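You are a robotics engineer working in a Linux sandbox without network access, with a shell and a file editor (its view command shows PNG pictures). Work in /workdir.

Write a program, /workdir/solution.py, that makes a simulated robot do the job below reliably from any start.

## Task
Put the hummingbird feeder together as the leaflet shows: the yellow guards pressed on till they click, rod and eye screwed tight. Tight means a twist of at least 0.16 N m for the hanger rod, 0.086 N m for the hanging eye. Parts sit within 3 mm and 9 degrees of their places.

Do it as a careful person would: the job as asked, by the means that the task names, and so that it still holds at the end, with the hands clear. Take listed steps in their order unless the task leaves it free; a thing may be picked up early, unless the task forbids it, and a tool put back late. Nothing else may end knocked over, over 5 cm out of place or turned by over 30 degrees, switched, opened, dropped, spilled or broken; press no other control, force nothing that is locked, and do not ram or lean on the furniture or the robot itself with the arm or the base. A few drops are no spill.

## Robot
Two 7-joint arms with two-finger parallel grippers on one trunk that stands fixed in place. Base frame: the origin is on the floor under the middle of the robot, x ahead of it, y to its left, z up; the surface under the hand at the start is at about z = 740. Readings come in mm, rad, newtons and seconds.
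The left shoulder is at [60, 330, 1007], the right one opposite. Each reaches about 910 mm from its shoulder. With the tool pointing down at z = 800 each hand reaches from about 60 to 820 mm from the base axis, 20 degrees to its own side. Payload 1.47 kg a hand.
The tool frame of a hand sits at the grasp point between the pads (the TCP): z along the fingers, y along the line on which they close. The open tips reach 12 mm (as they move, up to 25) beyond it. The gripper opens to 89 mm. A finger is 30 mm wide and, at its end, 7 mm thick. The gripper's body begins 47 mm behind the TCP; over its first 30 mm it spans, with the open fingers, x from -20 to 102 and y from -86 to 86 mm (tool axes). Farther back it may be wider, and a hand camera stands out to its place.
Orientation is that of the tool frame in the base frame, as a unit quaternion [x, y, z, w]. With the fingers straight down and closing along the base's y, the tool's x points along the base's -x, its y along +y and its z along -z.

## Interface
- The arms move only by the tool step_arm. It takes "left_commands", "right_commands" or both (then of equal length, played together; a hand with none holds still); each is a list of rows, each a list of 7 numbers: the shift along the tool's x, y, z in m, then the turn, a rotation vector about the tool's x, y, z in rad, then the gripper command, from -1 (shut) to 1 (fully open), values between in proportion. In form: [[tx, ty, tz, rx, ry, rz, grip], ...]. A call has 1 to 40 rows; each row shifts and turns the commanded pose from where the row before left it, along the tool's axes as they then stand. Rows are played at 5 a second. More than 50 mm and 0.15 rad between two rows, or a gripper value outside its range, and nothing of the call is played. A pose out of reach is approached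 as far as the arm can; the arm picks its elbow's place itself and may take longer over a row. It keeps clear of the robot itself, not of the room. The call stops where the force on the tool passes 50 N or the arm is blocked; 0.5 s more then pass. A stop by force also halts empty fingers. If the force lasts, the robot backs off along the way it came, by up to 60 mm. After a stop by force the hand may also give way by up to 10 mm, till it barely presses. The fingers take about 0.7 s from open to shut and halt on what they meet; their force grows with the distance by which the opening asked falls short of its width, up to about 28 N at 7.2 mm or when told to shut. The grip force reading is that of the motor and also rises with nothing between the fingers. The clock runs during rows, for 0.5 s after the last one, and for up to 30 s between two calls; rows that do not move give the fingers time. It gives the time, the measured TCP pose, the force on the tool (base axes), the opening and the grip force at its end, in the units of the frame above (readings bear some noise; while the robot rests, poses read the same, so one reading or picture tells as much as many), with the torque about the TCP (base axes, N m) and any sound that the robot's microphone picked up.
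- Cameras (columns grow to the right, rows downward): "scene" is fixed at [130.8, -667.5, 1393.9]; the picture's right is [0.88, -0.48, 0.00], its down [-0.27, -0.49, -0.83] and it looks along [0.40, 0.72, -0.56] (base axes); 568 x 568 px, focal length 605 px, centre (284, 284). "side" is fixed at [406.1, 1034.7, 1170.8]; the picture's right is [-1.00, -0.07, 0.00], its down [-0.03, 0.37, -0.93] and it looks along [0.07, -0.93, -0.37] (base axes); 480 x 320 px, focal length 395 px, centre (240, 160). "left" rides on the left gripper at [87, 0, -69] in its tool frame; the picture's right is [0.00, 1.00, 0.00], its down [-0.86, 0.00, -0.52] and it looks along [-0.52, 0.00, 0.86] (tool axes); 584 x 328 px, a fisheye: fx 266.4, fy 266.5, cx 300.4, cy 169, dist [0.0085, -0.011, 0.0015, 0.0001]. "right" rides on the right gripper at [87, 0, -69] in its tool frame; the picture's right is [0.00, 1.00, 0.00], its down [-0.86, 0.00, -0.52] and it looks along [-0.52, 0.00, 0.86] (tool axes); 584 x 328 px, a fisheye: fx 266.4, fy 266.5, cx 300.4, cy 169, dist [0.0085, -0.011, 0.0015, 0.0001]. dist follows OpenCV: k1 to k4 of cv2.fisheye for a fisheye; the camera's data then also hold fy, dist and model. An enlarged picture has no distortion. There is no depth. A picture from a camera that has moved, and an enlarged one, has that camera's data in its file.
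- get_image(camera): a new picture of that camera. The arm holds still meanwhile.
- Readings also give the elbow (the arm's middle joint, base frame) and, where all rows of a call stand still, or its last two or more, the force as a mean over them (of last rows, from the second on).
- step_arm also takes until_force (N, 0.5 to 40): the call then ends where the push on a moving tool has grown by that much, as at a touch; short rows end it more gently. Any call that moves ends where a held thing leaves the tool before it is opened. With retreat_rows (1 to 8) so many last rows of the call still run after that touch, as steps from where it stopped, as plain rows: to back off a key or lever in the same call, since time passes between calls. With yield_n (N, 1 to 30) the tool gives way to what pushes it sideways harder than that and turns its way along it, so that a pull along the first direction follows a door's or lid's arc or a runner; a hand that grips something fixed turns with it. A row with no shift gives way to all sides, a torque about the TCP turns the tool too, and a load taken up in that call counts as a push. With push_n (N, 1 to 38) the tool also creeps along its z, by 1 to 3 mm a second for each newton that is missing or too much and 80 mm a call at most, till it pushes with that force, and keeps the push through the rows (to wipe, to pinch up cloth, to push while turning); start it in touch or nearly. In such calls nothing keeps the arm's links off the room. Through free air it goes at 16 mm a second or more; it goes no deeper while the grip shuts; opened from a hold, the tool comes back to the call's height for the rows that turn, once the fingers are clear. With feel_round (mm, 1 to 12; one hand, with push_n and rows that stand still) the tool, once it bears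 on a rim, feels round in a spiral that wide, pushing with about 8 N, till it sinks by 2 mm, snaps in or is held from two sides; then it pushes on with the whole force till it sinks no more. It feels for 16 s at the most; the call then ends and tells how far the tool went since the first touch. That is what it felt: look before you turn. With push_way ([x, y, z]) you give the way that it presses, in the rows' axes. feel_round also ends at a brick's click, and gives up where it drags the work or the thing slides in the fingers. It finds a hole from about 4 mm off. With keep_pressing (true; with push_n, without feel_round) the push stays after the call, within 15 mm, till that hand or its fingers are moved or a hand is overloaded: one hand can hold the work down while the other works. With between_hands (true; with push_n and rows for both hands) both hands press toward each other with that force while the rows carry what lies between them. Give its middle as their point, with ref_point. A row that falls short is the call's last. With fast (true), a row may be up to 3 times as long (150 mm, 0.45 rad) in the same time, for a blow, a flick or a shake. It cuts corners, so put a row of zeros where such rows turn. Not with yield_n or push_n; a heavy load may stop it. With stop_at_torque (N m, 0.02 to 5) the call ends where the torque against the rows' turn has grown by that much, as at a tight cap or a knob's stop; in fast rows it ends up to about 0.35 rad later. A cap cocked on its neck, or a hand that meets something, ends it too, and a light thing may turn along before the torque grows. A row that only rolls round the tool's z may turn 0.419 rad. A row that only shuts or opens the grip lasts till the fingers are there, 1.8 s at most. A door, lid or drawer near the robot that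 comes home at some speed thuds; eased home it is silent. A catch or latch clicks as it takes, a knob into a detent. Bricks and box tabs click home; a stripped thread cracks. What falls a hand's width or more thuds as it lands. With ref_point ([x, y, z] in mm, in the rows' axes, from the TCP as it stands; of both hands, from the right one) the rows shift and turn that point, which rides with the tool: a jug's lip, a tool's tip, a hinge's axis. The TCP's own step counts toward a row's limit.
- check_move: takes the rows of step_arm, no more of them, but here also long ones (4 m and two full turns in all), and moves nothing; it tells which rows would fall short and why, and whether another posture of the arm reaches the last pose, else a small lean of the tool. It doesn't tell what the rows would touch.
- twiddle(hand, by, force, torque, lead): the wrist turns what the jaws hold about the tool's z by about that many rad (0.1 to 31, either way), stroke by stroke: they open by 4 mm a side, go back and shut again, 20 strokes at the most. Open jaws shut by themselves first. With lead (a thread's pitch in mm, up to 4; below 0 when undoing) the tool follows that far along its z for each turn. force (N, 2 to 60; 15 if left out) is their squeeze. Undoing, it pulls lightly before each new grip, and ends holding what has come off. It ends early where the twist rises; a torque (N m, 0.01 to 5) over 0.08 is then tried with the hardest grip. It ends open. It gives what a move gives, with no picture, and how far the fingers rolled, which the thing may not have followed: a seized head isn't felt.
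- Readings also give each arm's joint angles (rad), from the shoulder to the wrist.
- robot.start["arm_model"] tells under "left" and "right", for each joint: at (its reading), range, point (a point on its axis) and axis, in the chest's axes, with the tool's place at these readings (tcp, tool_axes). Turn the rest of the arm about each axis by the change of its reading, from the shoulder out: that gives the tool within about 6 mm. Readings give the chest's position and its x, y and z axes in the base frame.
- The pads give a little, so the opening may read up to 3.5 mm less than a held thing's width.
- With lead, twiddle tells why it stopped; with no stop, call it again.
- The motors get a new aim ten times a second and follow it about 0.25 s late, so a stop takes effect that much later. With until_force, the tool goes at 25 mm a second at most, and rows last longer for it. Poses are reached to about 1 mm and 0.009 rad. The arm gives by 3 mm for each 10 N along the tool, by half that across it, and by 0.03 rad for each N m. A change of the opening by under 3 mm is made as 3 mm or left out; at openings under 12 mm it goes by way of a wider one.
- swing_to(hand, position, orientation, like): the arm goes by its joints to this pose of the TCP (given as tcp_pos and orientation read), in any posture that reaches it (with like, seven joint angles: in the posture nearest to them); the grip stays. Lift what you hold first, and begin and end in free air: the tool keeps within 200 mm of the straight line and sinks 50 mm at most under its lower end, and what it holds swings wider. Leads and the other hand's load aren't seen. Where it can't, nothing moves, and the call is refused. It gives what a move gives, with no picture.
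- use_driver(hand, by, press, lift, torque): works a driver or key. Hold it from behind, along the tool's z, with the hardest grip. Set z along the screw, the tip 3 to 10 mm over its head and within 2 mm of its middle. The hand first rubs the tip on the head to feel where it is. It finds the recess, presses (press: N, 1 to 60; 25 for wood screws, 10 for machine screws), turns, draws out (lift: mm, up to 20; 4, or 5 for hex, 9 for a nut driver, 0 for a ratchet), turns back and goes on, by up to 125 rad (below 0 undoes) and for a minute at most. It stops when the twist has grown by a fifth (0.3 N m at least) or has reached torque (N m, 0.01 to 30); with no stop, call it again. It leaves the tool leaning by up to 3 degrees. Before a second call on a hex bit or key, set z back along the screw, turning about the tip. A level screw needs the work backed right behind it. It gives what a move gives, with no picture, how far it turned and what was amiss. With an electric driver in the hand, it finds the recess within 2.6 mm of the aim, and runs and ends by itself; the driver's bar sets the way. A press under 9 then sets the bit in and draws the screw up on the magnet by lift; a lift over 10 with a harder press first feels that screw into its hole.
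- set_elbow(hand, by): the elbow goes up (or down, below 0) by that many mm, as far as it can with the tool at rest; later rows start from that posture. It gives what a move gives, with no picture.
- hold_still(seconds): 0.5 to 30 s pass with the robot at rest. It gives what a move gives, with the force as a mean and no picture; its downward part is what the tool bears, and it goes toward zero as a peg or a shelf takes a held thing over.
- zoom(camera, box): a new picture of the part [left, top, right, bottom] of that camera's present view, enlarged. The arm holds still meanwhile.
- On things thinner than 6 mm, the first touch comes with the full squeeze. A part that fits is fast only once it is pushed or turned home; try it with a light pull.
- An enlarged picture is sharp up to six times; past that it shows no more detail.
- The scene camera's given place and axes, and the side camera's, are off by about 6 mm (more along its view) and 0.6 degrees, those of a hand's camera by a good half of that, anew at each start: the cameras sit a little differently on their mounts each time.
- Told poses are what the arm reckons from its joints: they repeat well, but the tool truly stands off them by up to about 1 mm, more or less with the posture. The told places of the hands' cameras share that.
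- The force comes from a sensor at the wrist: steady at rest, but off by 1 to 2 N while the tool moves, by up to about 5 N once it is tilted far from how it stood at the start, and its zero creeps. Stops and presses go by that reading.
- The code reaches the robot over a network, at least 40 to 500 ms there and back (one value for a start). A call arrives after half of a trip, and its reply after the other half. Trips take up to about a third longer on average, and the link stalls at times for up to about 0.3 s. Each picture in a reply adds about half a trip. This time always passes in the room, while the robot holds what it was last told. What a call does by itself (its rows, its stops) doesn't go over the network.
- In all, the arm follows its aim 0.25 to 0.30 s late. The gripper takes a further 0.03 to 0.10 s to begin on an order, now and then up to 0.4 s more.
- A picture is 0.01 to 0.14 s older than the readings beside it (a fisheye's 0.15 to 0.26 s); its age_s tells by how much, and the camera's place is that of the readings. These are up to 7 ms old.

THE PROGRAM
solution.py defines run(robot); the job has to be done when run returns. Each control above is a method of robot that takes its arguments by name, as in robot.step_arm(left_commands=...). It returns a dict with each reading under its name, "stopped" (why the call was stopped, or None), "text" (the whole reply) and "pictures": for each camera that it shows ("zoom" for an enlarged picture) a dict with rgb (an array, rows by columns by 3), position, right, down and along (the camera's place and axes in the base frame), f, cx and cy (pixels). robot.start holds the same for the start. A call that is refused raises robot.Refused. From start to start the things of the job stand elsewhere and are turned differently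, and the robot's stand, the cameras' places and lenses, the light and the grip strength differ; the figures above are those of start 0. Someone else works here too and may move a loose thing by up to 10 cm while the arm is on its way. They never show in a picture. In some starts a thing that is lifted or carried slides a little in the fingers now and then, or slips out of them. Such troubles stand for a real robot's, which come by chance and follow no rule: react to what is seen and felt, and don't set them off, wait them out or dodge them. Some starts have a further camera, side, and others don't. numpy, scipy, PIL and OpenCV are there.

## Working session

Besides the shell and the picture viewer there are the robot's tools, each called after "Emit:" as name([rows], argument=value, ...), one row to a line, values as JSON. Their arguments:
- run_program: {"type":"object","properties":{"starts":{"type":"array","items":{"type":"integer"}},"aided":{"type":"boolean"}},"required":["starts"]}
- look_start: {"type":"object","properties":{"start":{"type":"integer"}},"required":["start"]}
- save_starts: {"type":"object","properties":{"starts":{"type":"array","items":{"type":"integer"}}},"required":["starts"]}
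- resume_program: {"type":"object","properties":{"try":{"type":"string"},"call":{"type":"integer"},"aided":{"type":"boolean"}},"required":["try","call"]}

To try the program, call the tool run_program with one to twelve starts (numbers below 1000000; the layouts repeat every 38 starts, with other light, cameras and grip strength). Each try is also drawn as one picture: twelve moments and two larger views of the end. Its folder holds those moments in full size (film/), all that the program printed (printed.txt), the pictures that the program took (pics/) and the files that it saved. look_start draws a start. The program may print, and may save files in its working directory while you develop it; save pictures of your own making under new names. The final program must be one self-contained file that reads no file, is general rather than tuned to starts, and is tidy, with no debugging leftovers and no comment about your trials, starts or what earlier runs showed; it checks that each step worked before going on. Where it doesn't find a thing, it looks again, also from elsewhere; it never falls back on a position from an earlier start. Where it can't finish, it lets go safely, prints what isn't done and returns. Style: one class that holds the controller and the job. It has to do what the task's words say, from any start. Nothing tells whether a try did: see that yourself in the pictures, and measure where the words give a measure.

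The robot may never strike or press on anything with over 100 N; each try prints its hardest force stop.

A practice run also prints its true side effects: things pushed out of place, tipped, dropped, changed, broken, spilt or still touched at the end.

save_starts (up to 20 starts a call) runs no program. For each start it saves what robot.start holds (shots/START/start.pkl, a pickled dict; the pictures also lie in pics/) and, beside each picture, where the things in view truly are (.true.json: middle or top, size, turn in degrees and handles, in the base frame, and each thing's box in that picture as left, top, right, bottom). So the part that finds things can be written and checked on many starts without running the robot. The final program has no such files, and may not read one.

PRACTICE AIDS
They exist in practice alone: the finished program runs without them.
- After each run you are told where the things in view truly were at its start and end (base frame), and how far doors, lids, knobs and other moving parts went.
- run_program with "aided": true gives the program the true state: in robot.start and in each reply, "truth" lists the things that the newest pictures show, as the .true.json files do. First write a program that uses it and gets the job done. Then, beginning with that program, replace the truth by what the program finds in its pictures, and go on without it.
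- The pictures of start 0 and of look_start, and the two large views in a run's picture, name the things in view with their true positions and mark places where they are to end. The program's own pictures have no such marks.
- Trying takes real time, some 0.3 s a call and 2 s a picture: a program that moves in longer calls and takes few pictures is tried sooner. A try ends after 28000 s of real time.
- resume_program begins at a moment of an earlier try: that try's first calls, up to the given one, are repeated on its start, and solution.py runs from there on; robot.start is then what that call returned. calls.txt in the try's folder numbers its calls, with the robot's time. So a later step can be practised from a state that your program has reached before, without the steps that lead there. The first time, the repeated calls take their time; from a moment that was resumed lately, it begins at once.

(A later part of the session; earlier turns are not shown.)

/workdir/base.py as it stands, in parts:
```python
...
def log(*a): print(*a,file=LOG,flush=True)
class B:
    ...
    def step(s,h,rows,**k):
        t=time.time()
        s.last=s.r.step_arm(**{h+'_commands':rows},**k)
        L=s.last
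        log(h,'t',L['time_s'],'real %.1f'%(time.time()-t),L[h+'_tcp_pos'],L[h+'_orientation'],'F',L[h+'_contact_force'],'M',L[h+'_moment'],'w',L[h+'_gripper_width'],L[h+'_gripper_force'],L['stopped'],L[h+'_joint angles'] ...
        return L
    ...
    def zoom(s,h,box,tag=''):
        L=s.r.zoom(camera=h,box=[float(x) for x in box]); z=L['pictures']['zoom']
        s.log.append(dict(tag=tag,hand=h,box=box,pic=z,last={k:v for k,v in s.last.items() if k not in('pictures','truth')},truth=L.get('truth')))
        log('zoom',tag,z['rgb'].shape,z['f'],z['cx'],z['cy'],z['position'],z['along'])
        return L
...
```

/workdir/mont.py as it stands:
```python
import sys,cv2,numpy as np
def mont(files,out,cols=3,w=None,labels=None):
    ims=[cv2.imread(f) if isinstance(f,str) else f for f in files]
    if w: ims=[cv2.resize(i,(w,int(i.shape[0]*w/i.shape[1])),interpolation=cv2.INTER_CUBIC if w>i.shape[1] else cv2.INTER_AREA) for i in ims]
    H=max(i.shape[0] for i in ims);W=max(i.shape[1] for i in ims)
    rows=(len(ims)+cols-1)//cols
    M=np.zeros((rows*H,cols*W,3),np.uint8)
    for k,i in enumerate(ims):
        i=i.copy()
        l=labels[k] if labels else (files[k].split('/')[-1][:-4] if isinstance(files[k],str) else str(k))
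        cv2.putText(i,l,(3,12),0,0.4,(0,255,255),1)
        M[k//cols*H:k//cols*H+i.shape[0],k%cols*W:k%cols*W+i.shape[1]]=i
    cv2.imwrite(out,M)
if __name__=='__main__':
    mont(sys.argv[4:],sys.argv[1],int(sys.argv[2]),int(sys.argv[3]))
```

View /workdir/v/a.png

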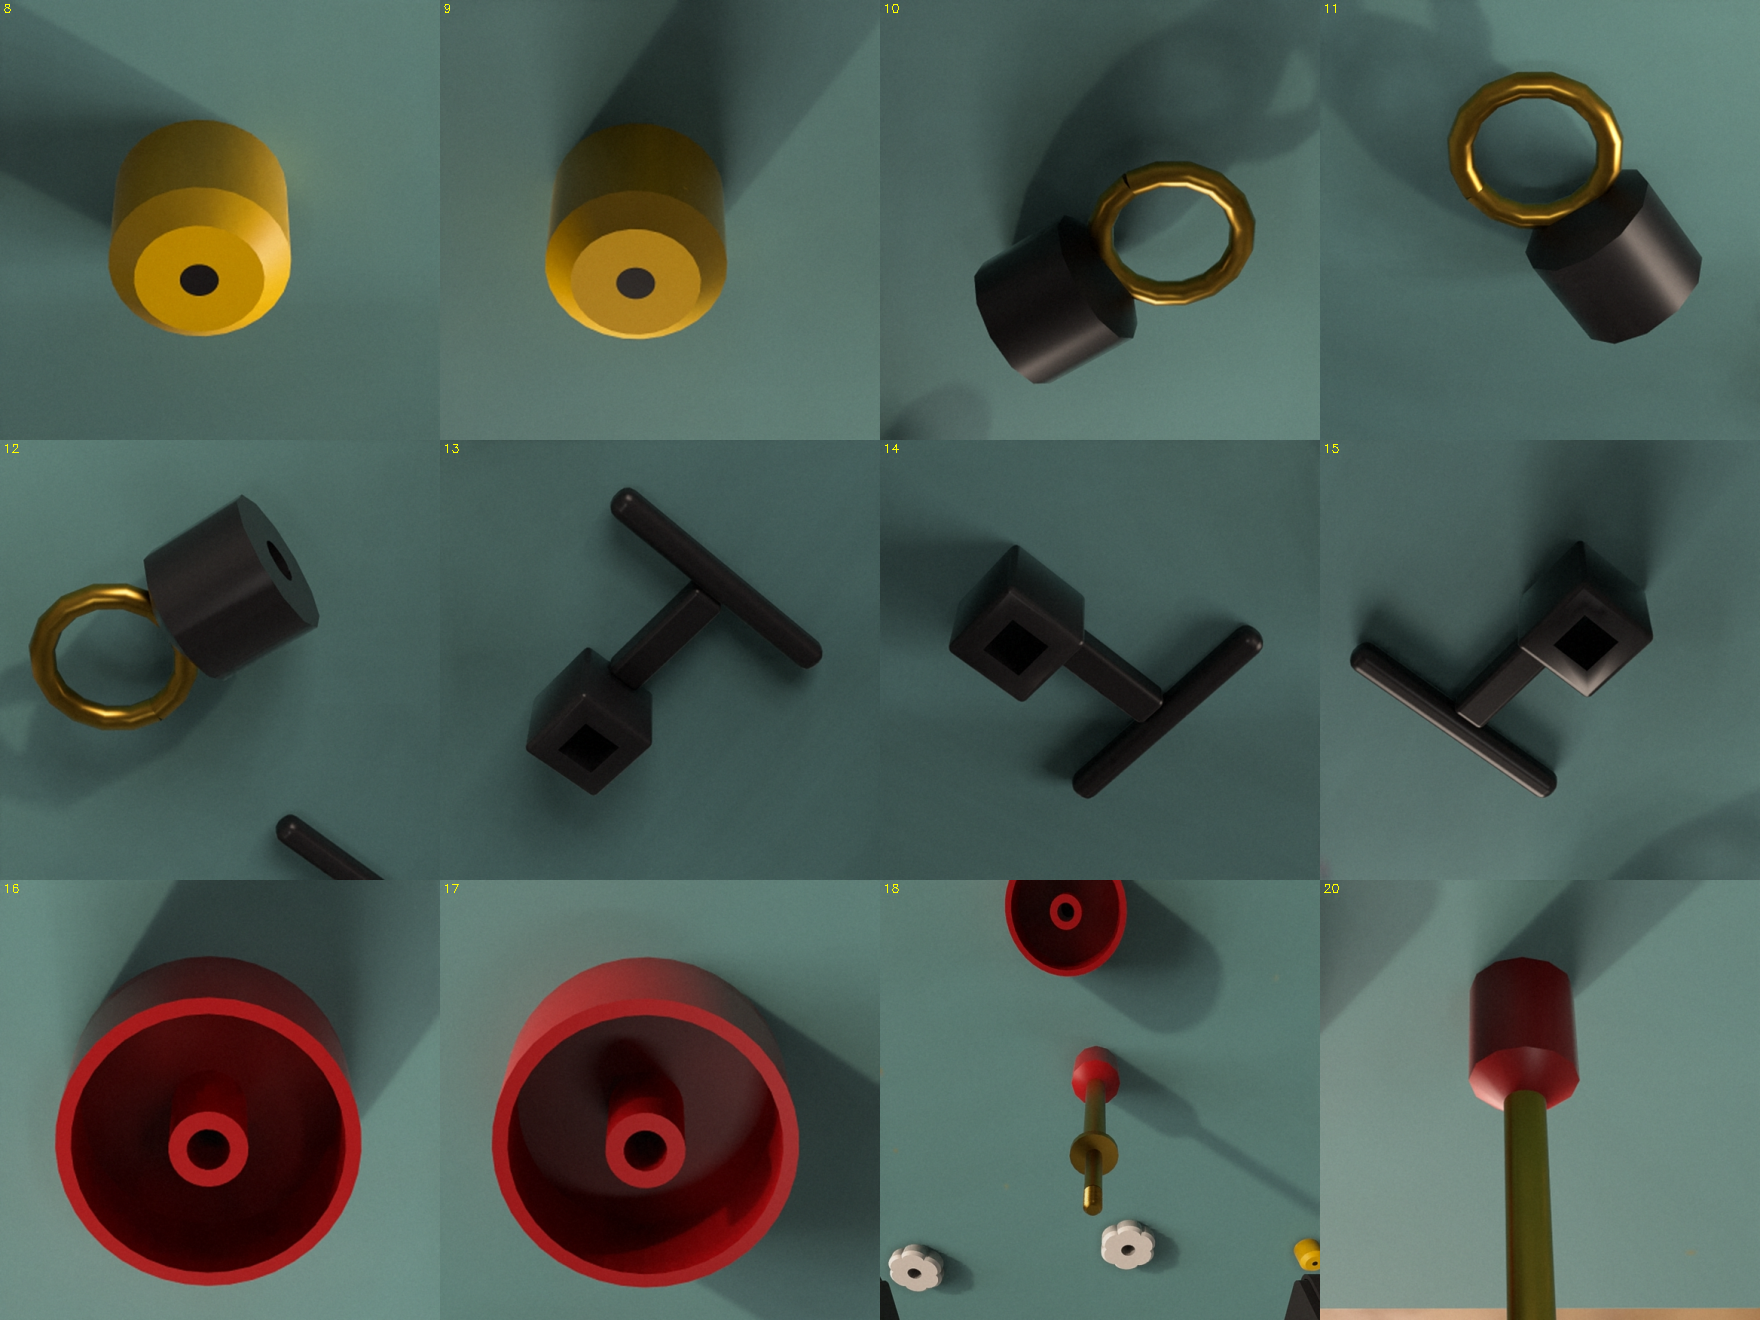

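View /workdir/v/b.png

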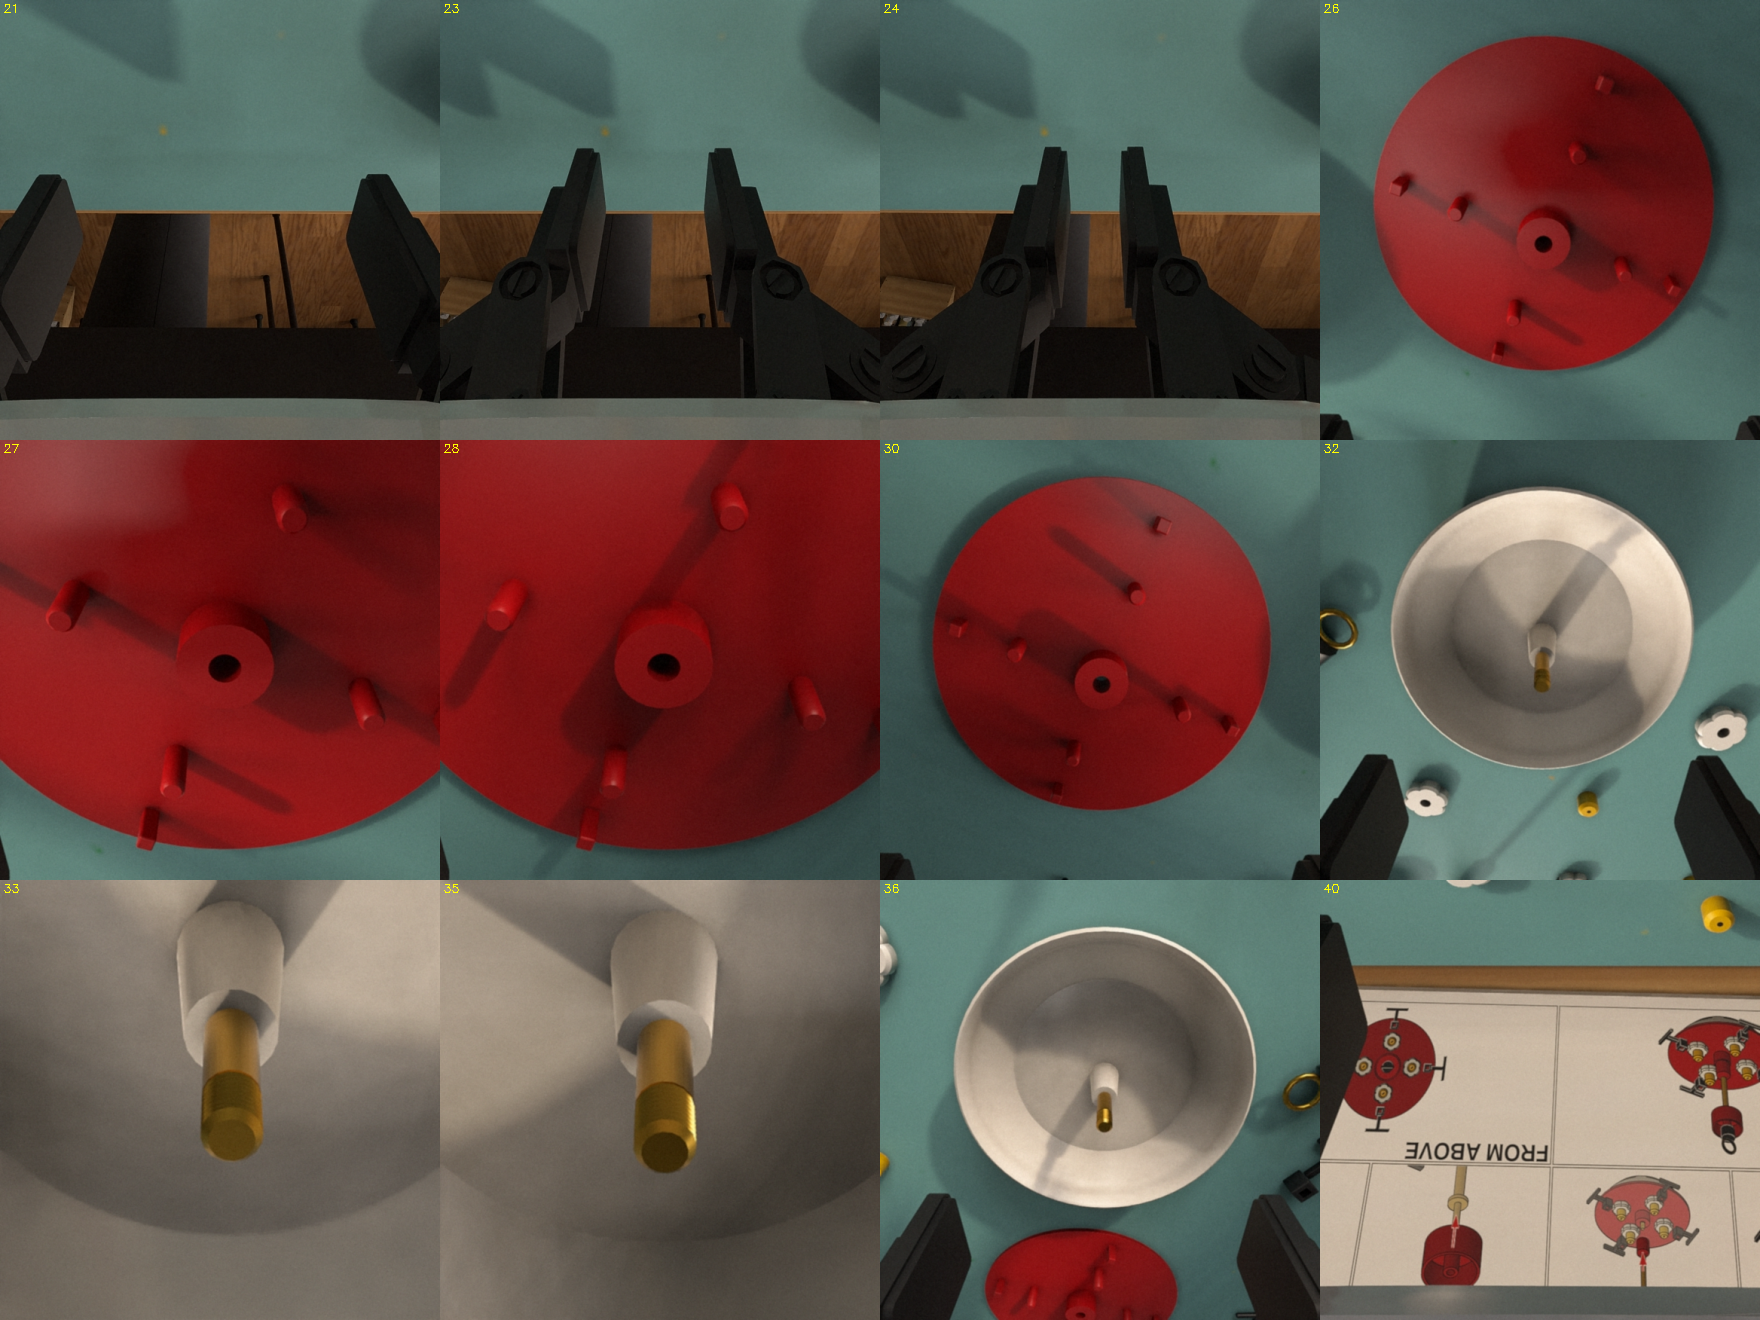

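```bash
cd /workdir; mkdir -p src; cat > src/10_geom.py <<'E'
# ---------------------------------------------------------------- geometry

UP = np.array([0.0, 0.0, 1.0])


def turn(axis, degrees):
    return Rotation.from_euler(axis, degrees, degrees=True).as_matrix()


def frame(place=(0, 0, 0), axes=None):
    T = np.eye(4)
    T[:3, 3] = place
    if axes is not None:
        T[:3, :3] = axes
    return T


def carry(T, points):
    return np.asarray(points, float) @ T[:3, :3].T + T[:3, 3]


def unit(v):
    v = np.asarray(v, float)
    return v / (np.linalg.norm(v, axis=-1, keepdims=True) + 1e-12)


def wrap(degrees, period=360.0):
    return (degrees + period / 2) % period - period / 2


def bearing(v):
    return float(np.degrees(np.arctan2(v[1], v[0])))


def heading(degrees):
    return turn('z', degrees)[:, 0]


def apart(a, b):
    return float(np.hypot(a[0] - b[0], a[1] - b[1]))


def lean(T):
    """Angle in degrees between a frame's z axis and the vertical."""
    return float(np.degrees(np.arccos(np.clip(T[2, 2], -1, 1))))


def nudge(T, step):
    """A frame shifted by step[:3] and turned about its own origin by the rotation vector step[3:]."""
    return frame(T[:3, 3] + step[:3], Rotation.from_rotvec(step[3:]).as_matrix() @ T[:3, :3])


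# ---------------------------------------------------------------- solids

def lathe(profile, bore=0.0, T=None, rims=None):
    """A solid of revolution: (radius, height) pairs going up; rims lists those that are sharp."""
    profile = np.array(profile, float)
    return Record(profile=profile, bore=bore, T=np.eye(4) if T is None else T,
                  rims=range(len(profile)) if rims is None else rims)


def block(low, high, T=None):
    return Record(profile=None, low=np.array(low, float), high=np.array(high, float),
                  T=np.eye(4) if T is None else T)


def placed(solids, T):
    return [Record(**{**vars(solid), 'T': T @ solid.T}) for solid in solids]


def inside(solids, points):
    hit = np.zeros(points.shape[:-1], bool)
    for solid in solids:
        q = (points - solid.T[:3, 3]) @ solid.T[:3, :3]
        if solid.profile is None:
            hit |= np.all((q > solid.low) & (q < solid.high), axis=-1)
        else:
            r = np.hypot(q[..., 0], q[..., 1])
            outer = np.interp(q[..., 2], solid.profile[:, 1], solid.profile[:, 0], left=-1, right=-1)
            hit |= (r < outer) & (r >= solid.bore)
    return hit


def solid_edges(solid, eye, gap):
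    """Sharp edges and outlines of one solid seen from eye (its own frame): points, tangents, and a
    point just off each edge that lies in a neighbouring solid if the edge is only a seam."""
    out = []
    if solid.profile is None:
        for a, b, c in ((0, 1, 2), (1, 2, 0), (2, 0, 1)):
            n = max(2, int((solid.high[a] - solid.low[a]) / gap))
            for sb, sc in itertools.product((-1, 1), repeat=2):
                p = np.zeros((n, 3))
                p[:, a] = np.linspace(solid.low[a] + 0.7, solid.high[a] - 0.7, n)
                p[:, b] = solid.high[b] if sb > 0 else solid.low[b]
                p[:, c] = solid.high[c] if sc > 0 else solid.low[c]
                off = 0.3 * (sb * np.eye(3)[b] - sc * np.eye(3)[c])
                out.append((p, np.tile(np.eye(3)[a], (n, 1)), p + off, p - off))
        return out
    profile = solid.profile
    rims = [(*profile[i], 1) for i in solid.rims if profile[i, 0] > 0]
    if solid.bore:
        rims += [(solid.bore, profile[0, 1], -1), (solid.bore, profile[-1, 1], -1)]
    for r, z, side in rims:
        a = np.linspace(0, 2 * np.pi, int(np.clip(2 * np.pi * r / gap, 12, 120)), endpoint=False)
        radial = np.stack([np.cos(a), np.sin(a), 0 * a], 1)
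        p = radial * r + UP * z
        beside = p + 0.3 * side * radial + UP * (0.1 if z == profile[0, 1] else -0.1)
        out.append((p, np.cross(UP, radial), beside, beside))
    for (r0, z0), (r1, z1) in zip(profile[:-1], profile[1:]):
        if z1 - z0 < 1.5:
            continue
        cosine = (r0 + (r1 - r0) / (z1 - z0) * (eye[2] - z0)) / (np.hypot(eye[0], eye[1]) + 1e-9)
        if abs(cosine) >= 1:
            continue
        u = np.linspace(0, 1, max(2, int((z1 - z0) / gap)) + 2)[1:-1, None]
        for a in np.arctan2(eye[1], eye[0]) + np.array([-1, 1]) * np.arccos(cosine):
            radial = np.array([np.cos(a), np.sin(a), 0])
            low, high = radial * r0 + UP * z0, radial * r1 + UP * z1
            p = low + u * (high - low)
            out.append((p, np.tile(unit(high - low), (len(p), 1)), p + 0.3 * radial, p + 0.3 * radial))
    return out


def visible_edges(solids, eye, gap, screens=()):
    """Points and tangents of the edges that show from eye; screens are further solids in the way."""
    pieces = []
    for solid in solids:
        for p, t, a, b in solid_edges(solid, (eye - solid.T[:3, 3]) @ solid.T[:3, :3], gap):
            pieces.append(np.hstack([carry(solid.T, p), t @ solid.T[:3, :3].T,
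                                     carry(solid.T, a), carry(solid.T, b)]))
    p, t, a, b = np.split(np.vstack(pieces), 4, axis=1)
    keep = ~(inside(solids, a) | inside(solids, b))
    p, t = p[keep], t[keep]
    rays = p[:, None] + unit(eye - p)[:, None] * np.geomspace(0.5, 110, 44)[None, :, None]
    keep = ~inside(list(solids) + list(screens), rays).any(axis=1)
    return p[keep], t[keep]
E
cat > src/20_cam.py <<'E'
# ---------------------------------------------------------------- pictures

def make_view(picture, mount=None):
    """A picture with its camera; mount is the camera's true frame within its told one."""
    axes = np.array([picture['right'], picture['down'], picture['along']], float).T
    told = frame(picture['position'], Rotation.from_matrix(axes).as_matrix())
    return Record(rgb=np.asarray(picture['rgb']), told=told, T=told if mount is None else told @ mount,
                  f=picture['f'], centre=np.array([picture['cx'], picture['cy']], float) - 0.5,
                  dist=picture.get('dist'), tone=None, screens=[])


def project(view, points, T=None):
    T = view.T if T is None else T
    q = (np.asarray(points, float) - T[:3, 3]) @ T[:3, :3]
    if view.dist is None:
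        return view.centre + view.f * q[..., :2] / np.maximum(q[..., 2:], 1e-3)
    r = np.linalg.norm(q[..., :2], axis=-1, keepdims=True) + 1e-9
    a = np.arctan2(r, q[..., 2:])
    return view.centre + view.f * a * np.polyval([*view.dist[::-1], 1], a * a) * q[..., :2] / r


def sight(view, pixels):
    """Unit rays through pixels, in the base frame."""
    q = (np.asarray(pixels, float) - view.centre) / view.f
    r = np.linalg.norm(q, axis=-1, keepdims=True) + 1e-9
    a = np.arctan(r) if view.dist is None else r / np.polyval([*view.dist[::-1], 1], r * r)
    return np.concatenate([np.sin(a) * q / r, np.cos(a)], axis=-1) @ view.T[:3, :3].T


def on_level(view, pixels, z):
    ray = sight(view, pixels)
    return view.T[:3, 3] + ray * (z - view.T[2, 3]) / np.minimum(ray[..., 2:], -1e-3)


def in_picture(view, pixels, border=2):
    height, width = view.rgb.shape[:2]
    return np.all((pixels >= border) & (pixels <= np.array([width, height]) - 1 - border), axis=-1)


def sample(image, pixels):
    flat = np.asarray(pixels, np.float32).reshape(-1, 2)
    rows = -(-len(flat) // 1000)
    grid = np.resize(flat, (rows, 1000, 2))
    out = cv2.remap(image, grid, None, cv2.INTER_LINEAR, borderMode=cv2.BORDER_REPLICATE)
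    return out.reshape(rows * 1000, -1)[:len(flat)].reshape(*np.shape(pixels)[:-1], -1)


def tone(view):
    """The picture as smoothed log colour, in which a change of hue counts for more than a shadow."""
    if view.tone is None:
        logs = np.log(cv2.GaussianBlur(view.rgb.astype(np.float32), (0, 0), 1.0) + 25)
        grey = logs.mean(axis=2, keepdims=True)
        view.tone = 2 * logs - 1.3 * grey
    return view.tone


def edge_normals(view, points, tangents):
    pixels = project(view, points)
    along = unit(project(view, points + 0.1 * tangents) - pixels)
    return pixels, np.stack([-along[:, 1], along[:, 0]], 1)


def nearest_edges(view, pixels, normals, span):
    """Along each normal, the offset in pixels of the best edge within span, and its strength."""
    offsets = np.arange(-int(span) - 2, int(span) + 3)
    line = sample(tone(view), pixels[:, None] + normals[:, None] * offsets[None, :, None])
    slope = np.linalg.norm(line[:, 2:] - line[:, :-2], axis=2)
    before, here, after = slope[:, :-2], slope[:, 1:-1], slope[:, 2:]
    offsets = offsets[2:-2]
    merit = ((here >= before) & (here > after)) * np.sqrt(here) * np.exp(-(offsets / span) ** 2 * 1.5)
    best = merit.argmax(axis=1)
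    before, here, after, merit = (a[np.arange(len(best)), best] for a in (before, here, after, merit))
    fraction = np.clip(0.5 * (before - after) / np.minimum(before - 2 * here + after, -1e-9), -0.5, 0.5)
    return offsets[best] + fraction, here * (merit > 0) * in_picture(view, pixels, span)


def edge_fit(views, place, guess, spread, spans=(1.6, 1.0, 0.6, 0.4), gap=1.2):
    """Refines the parameters guess so that a model's edges fall on those in the pictures.
    place(parameters, view) gives the solids, their frame and the camera's frame; spread is how far
    each parameter may be off; spans are the search widths in mm. Gives the parameters and the
    share of the edges that were met."""
    x, spread = np.array(guess, float), np.array(spread, float)
    steps = np.diag(spread * 1e-3)
    share = 0.0
    for stage, span in enumerate(spans):
        if stage in (0, len(spans) - 2):
            models = []
            for view in views:
                solids, T, camera = place(x, view)
                back = np.linalg.inv(T)
                models.append(visible_edges(solids, carry(back, camera[:3, 3]), gap, placed(view.screens, back)))
        for _ in range(3):
            rows, misses, weights, met = [], [], [], []
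            for view, (points, tangents) in zip(views, models):
                if len(points) < 8:
                    continue
                _, T, camera = place(x, view)
                seen = Record(**{**vars(view), 'T': camera, 'tone': tone(view)})
                pixels, normals = edge_normals(seen, carry(T, points), tangents @ T[:3, :3].T)
                scale = view.f / np.linalg.norm(carry(T, points).mean(axis=0) - camera[:3, 3])
                width = max(2.0, span * scale)
                offset, strength = nearest_edges(seen, pixels, normals, width)
                moved = [place(x + step, view) for step in steps]
                rows.append(np.stack([((project(view, carry(M, points), C) - pixels) * normals).sum(axis=1)
                                      for _, M, C in moved], 1) / (1e-3 * scale))
                misses.append(offset / scale)
                weights.append(np.clip(strength / 0.15, 0, 1) ** 2 / (1 + (offset / (0.4 * width)) ** 2) ** 2)
                met.append(((np.abs(offset) < max(1.0, 0.3 * scale)) & (strength > 0.035))[in_picture(view, pixels)])
            if not rows:
                return x, 0.0
            J, miss, weight = np.vstack(rows), np.concatenate(misses), np.concatenate(weights)
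            x = x + spread * np.linalg.solve(J.T @ (J * weight[:, None]) + np.eye(len(x)),
                                             J.T @ (miss * weight) - (x - guess) / spread)
            met = np.concatenate(met)
            share = float(met.sum() / max(len(met), 8))
    return x, share
E
cat > src/00_head.py <<'E'
"""Puts the hummingbird feeder together as its leaflet shows."""
import itertools
from types import SimpleNamespace as Record

import cv2
import numpy as np
from scipy.spatial.transform import Rotation
E
cat > lib.py <<'E'
import glob,pickle
for f in sorted(glob.glob('/workdir/src/*.py')): exec(compile(open(f).read(),f,'exec'))
def draw(view,solids,T,gap=.8,col=(0,255,255),im=None,scale=1):
    if im is None: im=cv2.resize(view.rgb[:,:,::-1].copy(),None,fx=scale,fy=scale,interpolation=cv2.INTER_CUBIC)
    back=np.linalg.inv(T)
    p,t=visible_edges(solids,carry(back,view.T[:3,3]),gap,placed(view.screens,back))
    for u in project(view,carry(T,p)):
        u=(u+.5)*scale-.5
        if np.all(np.abs(u)<5000): cv2.circle(im,(int(round(u[0]*16)),int(round(u[1]*16))),14,col,-1,cv2.LINE_AA,4)
    return im
from mont import mont
E
cat > t1.py <<'E'
from lib import *
from scipy.optimize import least_squares
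L=pickle.load(open('runs/005_start0/log.pkl','rb'))
V=[make_view(l['pic']) for l in L]
# hole rim of the flower, by dark blob
obs=[]
for v in V[:8]:
    g=v.rgb.astype(float).mean(2); 
    u=project(v,[520,-67,756.]); sc=v.f/np.linalg.norm(v.T[:3,3]-[520,-67,756])
    m=(v.rgb[:,:,0].astype(int)>v.rgb[:,:,1]-4)&(g>110); n,lab,st,ce=cv2.connectedComponentsWithStats((~m).astype(np.uint8))
    k=[i for i in range(1,n) if 20<st[i,4]/sc**2<90]; k=min(k,key=lambda i:np.linalg.norm(ce[i]-u))
    ring=[lathe([(4.5,-.01),(4.5,0)],rims=[1])]
    P=on_level(v,ce[k],756)
    x,sh=edge_fit([v],lambda x,w:(ring,frame(P+x),w.T),[0,0,0],[2,2,10],gap=.3)
    obs.append(project(v,P+x)); print(np.round(P,1),np.round(x,2),round(sh,2))
def res(x):
    M=nudge(np.eye(4),x[:6]); P=np.array([x[6],x[7],756.])
    return np.concatenate([(project(v,P,v.told@M)-o)/v.f*np.linalg.norm(v.told[:3,3]-P) for v,o in zip(V,obs)]+[x[:3]/3*.1,x[3:6]/.006*.1])
r=least_squares(res,[0]*6+[520,-67]); print(np.round(r.x,4)); print(np.round(r.fun[:16].reshape(-1,2),2).tolist())
pickle.dump(nudge(np.eye(4),r.x[:6]),open('mR.pkl','wb'))
E
python3 t1.py
```

```text
[522.  -70.5 756. ] [ 0.55  0.36 -0.17] 0.99
[524.4 -69.7 756. ] [ 0.39  0.21 -0.19] 0.98
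[518.1 -70.7 756. ] [-0.02 -0.47 -0.8 ] 1.0
[518.5 -66.8 756. ] [-0.66  0.13 -0.83] 0.94
[517.6 -66.5 756. ] [-0.52  0.08 -1.02] 0.96
[517.  -66.4 756. ] [-0.15  0.04 -3.56] 1.0
[518.4 -67.2 756. ] [-0.27  0.21 -0.06] 0.99
[522.  -67.6 756. ] [0.25 0.55 0.42] 0.86
[ 2.462300e+00  1.430700e+00 -1.373500e+00  1.810000e-02 -3.500000e-03
  1.100000e-03  5.204325e+02 -6.838450e+01]
[[-0.08, -0.17], [-0.56, -0.87], [0.6, 0.2], [-0.15, -0.24], [0.3, 0.39], [0.21, -1.15], [-0.35, 0.92], [0.03, 0.93]]
```

```bash
cd /workdir; cat > t2.py <<'E'
from lib import *
import time
np.set_printoptions(precision=2,suppress=True,linewidth=200)
L=pickle.load(open('runs/005_start0/log.pkl','rb'))
M=pickle.load(open('mR.pkl','rb'))
V=[make_view(l['pic'],M) for l in L]
def flower(R=17.5,r=6.5,h=10,c=1.2,cz=2,hole=4.5):
    s=[lathe([(R-r+1.5,0),(R-r+1.5,h)],bore=hole,rims=[])]
    for k in range(6): s.append(lathe([(r,0),(r,h-cz),(r-c,h)],T=frame((R-r)*heading(60*k))))
    return s
F=flower()
ims=[]
for i in range(8):
    v=V[i]
    best=max((edge_fit([v],lambda x,w:(F,frame([x[0],x[1],746],turn('z',x[2])),w.T),[520.4,-68.4,a],[2,2,15]) for a in (-20,10)),key=lambda r:r[1])
    x,sh=best; print(i,x,round(sh,2))
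    im=draw(v,F,frame([x[0],x[1],746],turn('z',x[2]))); ims.append(im[92:492,92:492])
mont(ims[:4],'v/a.png',4)
E
time python3 t2.py
```

```text
0 [520.55 -68.67  10.06] 0.41
1 [520.9  -68.47   7.89] 0.34
2 [520.05 -68.35   8.6 ] 0.38
3 [520.25 -68.65  12.07] 0.45
4 [520.73 -68.43   8.87] 0.38
5 [519.34 -68.15 -21.28] 0.35
6 [521.28 -68.82  12.68] 0.4
7 [520.6  -68.79  10.94] 0.34
real	0m0.926s
user	0m1.002s
sys	0m0.119s
```

View /workdir/v/a.png

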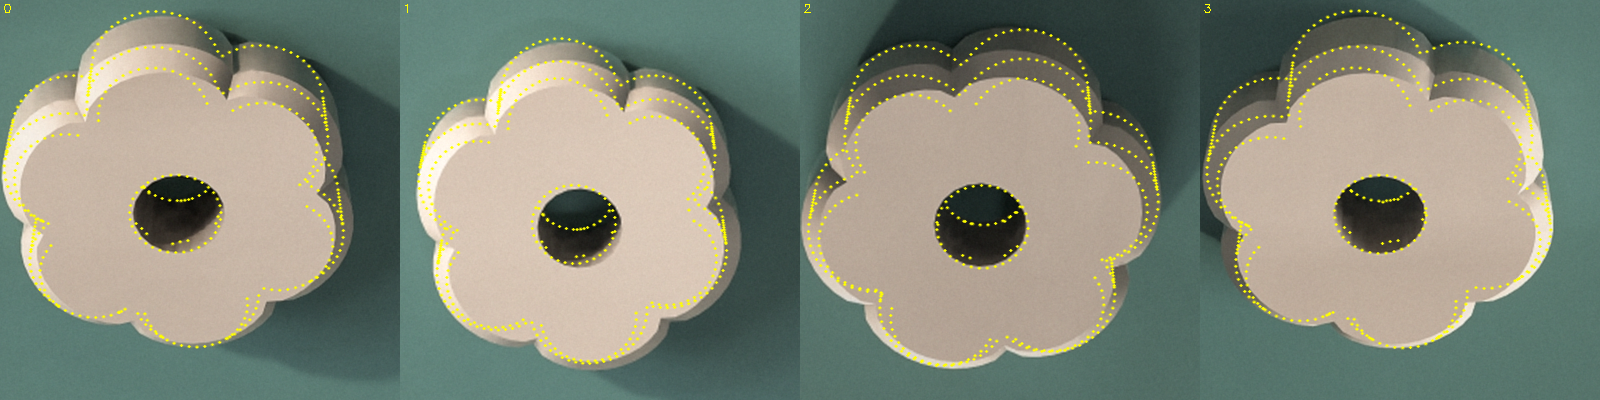

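```bash
cd /workdir; cat > shapefit.py <<'E'
from lib import *
np.set_printoptions(precision=2,suppress=True,linewidth=220)
def raw(solids,eye,gap):
    pieces=[]
    for solid in solids:
        for p,t,a,b in solid_edges(solid,(eye-solid.T[:3,3])@solid.T[:3,:3],gap):
            pieces.append(np.hstack([carry(solid.T,p),t@solid.T[:3,:3].T,carry(solid.T,a),carry(solid.T,b)]))
    return np.split(np.vstack(pieces),4,axis=1)
def shapefit(views,build,p0,T0,free=(1,1,.3,0,0,.2),pv=(.6,.6,.3),spans=(2,2,1.5,1.5,1,1,1,.7,.7,.5,.5,.4,.4,.4),gap=.6,ps=1.5):
    names=list(p0); n=len(names); nv=len(views)
    x=np.zeros(n+6+3*nv); x[:n]=[p0[k] for k in names]; x0=x.copy()
    sp=np.r_[[ps]*n,np.array(free)*[3,3,1,1,1,1]+1e-7,list(pv)*nv]
    def pts(x,i):
        T=nudge(T0,x[n:n+6]); T[:3,3]+=x[n+6+3*i:n+9+3*i]
        S=build(**dict(zip(names,x[:n]))); eye=carry(np.linalg.inv(T),views[i].T[:3,3])
        return S,T,eye,raw(S,eye,gap)
    for span in spans:
        H=np.eye(len(x)); g=-(x-x0)/sp; met=[]
        for i,v in enumerate(views):
            S,T,eye,(p,t,a,b)=pts(x,i)
            keep=~(inside(S,a)|inside(S,b)); rays=p[:,None]+unit(eye-p)[:,None]*np.geomspace(.5,110,44)[None,:,None]; keep&=~inside(S,rays).any(1)
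            px,no=edge_normals(v,carry(T,p[keep]),t[keep]@T[:3,:3].T); sc=v.f/np.linalg.norm(carry(T,p.mean(0))-v.T[:3,3]); w=max(2,span*sc)
            off,st=nearest_edges(v,px,no,w); W=np.clip(st/.15,0,1)**2/(1+(off/(.4*w))**2)**2
            J=np.zeros((len(px),len(x)))
            for j in list(range(n+6))+list(range(n+6+3*i,n+9+3*i)):
                for sg in (1,-1):
                    y=x.copy(); y[j]+=sg*1e-4*sp[j]; _,T2,_,(p2,*_)=pts(y,i)
                    if len(p2)==len(p): J[:,j]=((project(v,carry(T2,p2[keep]))-px)*no).sum(1)/(sg*1e-4*sc); break
            H+=J.T@(J*W[:,None]); g+=J.T@(W*off/sc); met.append(np.mean(((abs(off)<max(1,.2*sc))&(st>.035))[in_picture(v,px)]))
        x=x+sp*np.linalg.solve(H,g)
    P=dict(zip(names,np.round(x[:n],2).tolist())); T=nudge(T0,x[n:n+6])
    print(P,'at',T[:3,3],'yaw',round(bearing(T[:3,0]),1),'lean',round(lean(T),1),'met',np.array(met),'\n  per view',np.round(x[n+6:].reshape(-1,3),2).tolist())
    return [draw(v,*pts(x,i)[:2]) for i,v in enumerate(views)]
E
cat > t2.py <<'E'
from shapefit import *
L=pickle.load(open('runs/005_start0/log.pkl','rb'))
M=pickle.load(open('mR.pkl','rb'))
V=[make_view(l['pic'],M) for l in L]
def flower(R,r,h,c,cz,hole):
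    s=[lathe([(12,0),(12,h)],bore=hole,rims=[])]
    for k in range(6): s.append(lathe([(r,0),(r,h-cz),(r-c,h)],T=frame((R-r)*heading(60*k))))
    return s
out=[]
ims=shapefit(V[:8],flower,dict(R=17.5,r=8,h=9.5,c=1.2,cz=2.5,hole=4.5),frame([520.5,-68.5,746],turn('z',10))); out+=[ims[0][92:492,92:492],ims[2][92:492,92:492]]
def guard(r,h,h1,r2,d): return [lathe([(r,0),(r,h1),(r2,h)]),lathe([(d,h-.01),(d,h+.01)],rims=[1])]
ims=shapefit(V[8:10],guard,dict(r=8.5,h=14,h1=11,r2=6,d=1.8),frame([435,9,746]),free=(1,1,.1,0,0,0)); out+=[ims[0][92:492,92:492]]
def moat(r,h,ri,rt,ht,b): return [lathe([(r,0),(r,h)],bore=ri),lathe([(rt,0),(rt,ht)],bore=b)]
ims=shapefit(V[16:18],moat,dict(r=25,h=24,ri=22.5,rt=6.5,ht=24,b=3.5),frame([455,-223,746]),free=(1,1,.1,0,0,0)); out+=[cv2.resize(ims[0],(400,400))]
mont(out,'v/a.png',4)
E
time python3 t2.py
```

```text
{'R': 18.05, 'r': 9.52, 'h': 8.81, 'c': 1.88, 'cz': 2.26, 'hole': 4.5} at [520.34 -68.42 746.29] yaw 9.8 lean 0.0 met [0.84 0.62 0.8  0.72 0.8  0.78 0.67 0.83] 
  per view [[0.82, 0.08, 0.12], [1.21, 0.49, 0.14], [-0.46, -0.21, 0.03], [-0.82, -0.12, 0.04], [0.09, 0.33, 0.0], [-0.92, 0.26, 0.03], [-0.03, -0.33, -0.03], [0.12, -0.5, -0.05]]
{'r': 8.38, 'h': 14.61, 'h1': 11.79, 'r2': 5.99, 'd': 1.8} at [434.53   8.24 746.  ] yaw 0.0 lean 0.0 met [0.92 0.92] 
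  per view [[0.19, -0.12, -0.02], [-0.21, 0.09, -0.02]]
{'r': 24.94, 'h': 23.72, 'ri': 22.29, 'rt': 6.56, 'ht': 23.94, 'b': 3.43} at [ 454.83 -222.94  745.99] yaw -0.0 lean 0.0 met [0.82 0.8 ] 
  per view [[0.01, 0.6, -0.08], [-0.01, -0.6, 0.03]]
real	0m7.905s
user	0m7.928s
sys	0m0.143s
```

View /workdir/v/a.png

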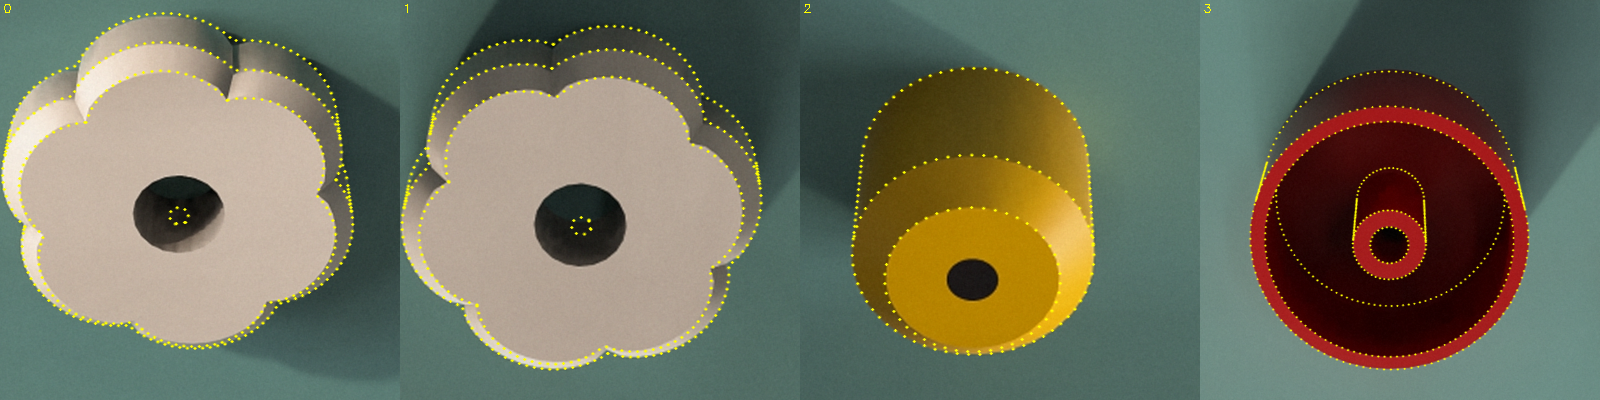

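```bash
cd /workdir; python3 - <<'E'
s=open('src/10_geom.py').read()
s=s.replace('''def lathe(profile, bore=0.0, T=None, rims=None):
    """A solid of revolution: (radius, height) pairs going up; rims lists those that are sharp."""
    profile = np.array(profile, float)
    return Record(profile=profile, bore=bore, T=np.eye(4) if T is None else T,
                  rims=range(len(profile)) if rims is None else rims)
''','''def lathe(profile, bore=0.0, T=None, rims=None, petals=0.0):
    """A solid of revolution: (radius, height) pairs going up. rims lists those that are sharp; with
    petals, its outline is six arcs whose middles lie that far from the axis."""
    profile = np.array(profile, float)
    return Record(profile=profile, bore=bore, T=np.eye(4) if T is None else T, petals=petals,
                  rims=range(len(profile)) if rims is None else rims)


def scalloped(radius, petals, angle):
    off = (angle + np.pi / 6) % (np.pi / 3) - np.pi / 6
    return petals * np.cos(off) + np.sqrt(np.maximum((radius - petals) ** 2 - (petals * np.sin(off)) ** 2, 0))
''')
s=s.replace('''            hit |= (r < outer) & (r >= solid.bore)
''','''            if solid.petals:
                outer = (outer > 0) * scalloped(outer, solid.petals, np.arctan2(q[..., 1], q[..., 0]))
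            hit |= (r < outer) & (r >= solid.bore)
''')
s=s.replace('''        p = radial * r + UP * z
        beside = p + 0.3 * side * radial + UP * (0.1 if z == profile[0, 1] else -0.1)
        out.append((p, np.cross(UP, radial), beside, beside))
''','''        p = radial * (scalloped(r, solid.petals, a)[:, None] if solid.petals and side > 0 else r) + UP * z
        beside = p + 0.3 * side * radial + UP * (-0.1 if z == profile[-1, 1] else 0.1)
        out.append((p, unit(np.roll(p, -1, axis=0) - np.roll(p, 1, axis=0)), beside, beside))
''')
s=s.replace("        if z1 - z0 < 1.5:\n","        if z1 - z0 < 1.5 or solid.petals:\n")
s=s.replace('''def block(low, high, T=None):
    return Record(profile=None, low=np.array(low, float), high=np.array(high, float),
                  T=np.eye(4) if T is None else T)''','''def block(low, high, T=None, hollow=False):
    """A box; a hollow one only lends its edges, as the mouth of a square hole does."""
    return Record(profile=None, low=np.array(low, float), high=np.array(high, float), hollow=hollow,
                  T=np.eye(4) if T is None else T)''')
s=s.replace("            hit |= np.all((q > solid.low) & (q < solid.high), axis=-1)","            hit |= np.all((q > solid.low) & (q < solid.high), axis=-1)")
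s=s.replace('''def block(low, high, T=None, hollow=False):
    """A box; a hollow one only lends its edges, as the mouth of a square hole does."""
    return Record(profile=None, low=np.array(low, float), high=np.array(high, float), hollow=hollow,
                  T=np.eye(4) if T is None else T)''','''def block(low, high, T=None):
    return Record(profile=None, low=np.array(low, float), high=np.array(high, float),
                  T=np.eye(4) if T is None else T)''')
open('src/10_geom.py','w').write(s)
s=open('shapefit.py').read()
s=s.replace("gap=.6,ps=1.5):","gap=.6,ps=1.5,cal=0):")
s=s.replace("x=np.zeros(n+6+3*nv)","x=np.zeros(n+6+3*nv+6); base=[v.T.copy() for v in views]").replace("list(pv)*nv]","list(pv)*nv,np.array([3,3,3,.01,.01,.01])*(cal+1e-7)]")
s=s.replace("        S=build(","        views[i].T=base[i]@nudge(np.eye(4),x[-6:])\n        S=build(")
s=s.replace("+list(range(n+6+3*i,n+9+3*i)):","+list(range(n+6+3*i,n+9+3*i))+(list(range(len(x)-6,len(x))) if cal else []):")
s=s.replace("x[n+6:].reshape","x[n+6:-6].reshape")
s=s.replace("    return [draw(v,*pts(x,i)[:2]) for i,v in enumerate(views)]","    o=[draw(v,*pts(x,i)[:2]) for i,v in enumerate(views)]\n    if cal: M=np.linalg.inv(views[0].told)@views[0].T; print('  mount',M[:3,3],np.degrees(Rotation.from_matrix(M[:3,:3]).as_rotvec())); shapefit.M=M\n    return o")
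open('shapefit.py','w').write(s)
E
cat > t2.py <<'E'
from shapefit import *
L=pickle.load(open('runs/005_start0/log.pkl','rb'))
M=pickle.load(open('mR.pkl','rb'))
V=[make_view(l['pic'],M) for l in L]
def flower(R,d,h,c,cz,hole): return [lathe([(R,0),(R,h-cz),(R-c,h)],bore=hole,petals=d)]
out=[]
ims=shapefit(V[:8],flower,dict(R=18,d=8.5,h=9,c=1.9,cz=2.3,hole=4.5),frame([520.5,-68.5,746],turn('z',10)),free=(1,1,0,0,0,.2),pv=(.6,.6,.3))
ims=shapefit(V[:8],flower,dict(R=18,d=8.5,h=9,c=1.9,cz=2.3,hole=4.5),frame([520.5,-68.5,746],turn('z',10)),free=(1,1,0,0,0,.2),pv=(.1,.1,.1),cal=1,spans=(2,)*3+(1,)*6+(.5,)*6); out+=[ims[0][92:492,92:492]]
M=shapefit.M; pickle.dump(M,open('mR2.pkl','wb'))
V=[make_view(l['pic'],M) for l in L]
def guard(r,h,h1,r2,d): return [lathe([(r,0),(r,h1),(r2,h)]),lathe([(d,h+.1),(d,h+.11)],rims=[1])]
ims=shapefit(V[8:10],guard,dict(r=8.5,h=14,h1=11,r2=6,d=1.8),frame([435,9,746]),free=(1,1,.1,0,0,0))
def moat(r,h,ri,rt,ht,b): return [lathe([(r,0),(r,h)],bore=ri),lathe([(rt,0),(rt,ht)],bore=b)]
ims=shapefit(V[16:18],moat,dict(r=25,h=24,ri=22.5,rt=6.5,ht=24,b=3.5),frame([455,-223,746]),free=(1,1,.1,0,0,0))
def perch(a,h,b,w,t,l,rb,lb,zb): return [block([-a,-a,0],[a,a,h]),block([-b,-b,h+.1],[b,b,h+.11]),block([a-1,-w,0],[l-1,w,t]),lathe([(rb,-lb),(rb,lb)],T=frame([l,0,zb],turn('x',90)),rims=[])]
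c=on_level(V[14],np.array([1016-880,648-440])*584/440,761); e=on_level(V[14],np.array([1168-880,710-440])*584/440,749); print(c,e,apart(c,e),bearing(e-c))
ims=shapefit(V[13:16],perch,dict(a=7.5,h=15,b=3.5,w=2.5,t=5,l=32,rb=2.5,lb=20,zb=2.5),frame([*c[:2],746],turn('z',bearing(e-c))),free=(1,1,.1,0,0,.2)); out+=[cv2.resize(i,(400,400)) for i in ims]
def eye(r,h,h2,r2,b,R,t,zc,roll):
    s=[lathe([(r,0),(r,h),(r2,h2)]),lathe([(b,-.11),(b,-.1)],rims=[0])]
    for k in range(16): s.append(lathe([(t,-2.2),(t,2.2)],rims=[],T=frame([0,0,zc],turn('z',roll*10)@turn('y',22.5*k))@frame([R,0,0])))
    return s
c=on_level(V[12],np.array([280,560-440])*584/440,758); e=on_level(V[12],np.array([113,656-440])*584/440,758); print(c,e,apart(c,e),bearing(e-c))
ims=shapefit(V[10:13],eye,dict(r=12,h=18,h2=22,r2=5,b=3.3,R=12,t=2,zc=33,roll=0),frame(c,turn('z',bearing(e-c))@turn('y',90)@turn('z',90)),free=(1,1,1,.1,.1,.1)); out+=[cv2.resize(i,(400,400)) for i in ims]
def rod(r,h,h2,rs,zc,tc,rc,rt,H): return [lathe([(r,0),(r,h),(rs,h2),(rs,zc)],rims=[0,1,2]),lathe([(rc,zc),(rc,zc+tc)]),lathe([(rt,zc+tc),(rt,H-1),(rt-1,H)],rims=[2])]
ims=shapefit(V[18:21],rod,dict(r=12,h=22,h2=28,rs=4.5,zc=94,tc=2.5,rc=9,rt=3,H=129),frame([530,-211,746]),free=(1,1,.1,0,0,0),spans=(4,4,4,3,3,2,2,1,1,1,.7,.7,.7),ps=3); out+=[cv2.resize(ims[0],(400,400))]
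mont(out,'v/a.png',4)
E
time python3 t2.py
```

```text
{'R': 17.97, 'd': 7.98, 'h': 9.03, 'c': 1.91, 'cz': 2.07, 'hole': 4.45} at [520.36 -68.41 746.  ] yaw 9.9 lean 0.0 met [0.82 0.73 0.86 0.77 0.86 0.89 0.76 0.87] 
  per view [[0.74, 0.07, 0.1], [1.19, 0.51, 0.14], [-0.5, -0.18, 0.03], [-0.76, -0.13, 0.04], [0.1, 0.33, 0.0], [-0.97, 0.24, 0.04], [0.1, -0.31, -0.07], [0.1, -0.53, -0.07]]
{'R': 17.94, 'd': 8.06, 'h': 7.73, 'c': 1.92, 'cz': 2.03, 'hole': 4.43} at [520.16 -68.43 746.  ] yaw 9.8 lean 0.0 met [0.81 0.14 0.88 0.73 0.88 0.86 0.45 0.26] 
  per view [[0.05, 0.03, 0.03], [-0.0, -0.0, -0.0], [-0.06, 0.03, -0.01], [0.03, -0.01, -0.02], [0.01, -0.02, -0.0], [-0.05, 0.04, 0.0], [0.01, -0.04, -0.01], [0.0, -0.01, -0.01]]
  mount [ 1.65 -1.67  0.75] [0.43 0.06 0.27]
{'r': 8.35, 'h': 12.21, 'h1': 9.72, 'r2': 5.89, 'd': 1.68} at [434.69   8.55 745.99] yaw 0.0 lean 0.0 met [0.92 0.92] 
  per view [[0.49, -0.27, -0.08], [-0.5, 0.25, -0.05]]
{'r': 24.7, 'h': 23.68, 'ri': 22.1, 'rt': 6.48, 'ht': 23.87, 'b': 3.4} at [ 454.98 -222.64  745.99] yaw 0.0 lean 0.0 met [0.91 0.89] 
  per view [[0.31, 0.47, -0.08], [-0.31, -0.45, 0.01]]
[470.01 158.94 761.  ] [450.61 135.4  749.  ] 30.505524189938814 -129.4830860194154
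{'a': 7.07, 'h': 14.04, 'b': 3.29, 'w': 2.67, 't': 4.23, 'l': 30.88, 'rb': 2.49, 'lb': 20.0, 'zb': 2.35} at [469.55 158.65 745.99] yaw -132.1 lean 0.0 met [0.84 0.92 0.39] 
  per view [[-0.39, -0.18, -0.07], [0.26, 0.4, -0.02], [0.11, -0.23, 0.04]]
[467.41  64.37 758.  ] [491.43  79.85 758.  ] 28.57242400283651 32.79215340314679
{'r': 10.43, 'h': 17.52, 'h2': 21.74, 'r2': 4.63, 'b': 3.07, 'R': 11.7, 't': 1.36, 'zc': 32.33, 'roll': 0.25} at [467.38  64.82 757.83] yaw 123.4 lean 90.7 met [0.32 0.46 0.52] 
  per view [[-0.09, -0.12, 0.02], [-0.0, 0.25, 0.0], [0.1, -0.11, -0.03]]
{'r': 11.67, 'h': 19.16, 'h2': 24.1, 'rs': 4.26, 'zc': 92.87, 'tc': 0.03, 'rc': 8.71, 'rt': 2.91, 'H': 126.98} at [ 529.84 -211.02  745.97] yaw -0.0 lean 0.0 met [0.73 0.73 0.82] 
  per view [[-0.26, -0.36, -0.02], [0.42, -0.31, 0.01], [-0.17, 0.67, -0.24]]
real	0m10.746s
user	0m10.424s
sys	0m0.219s
```

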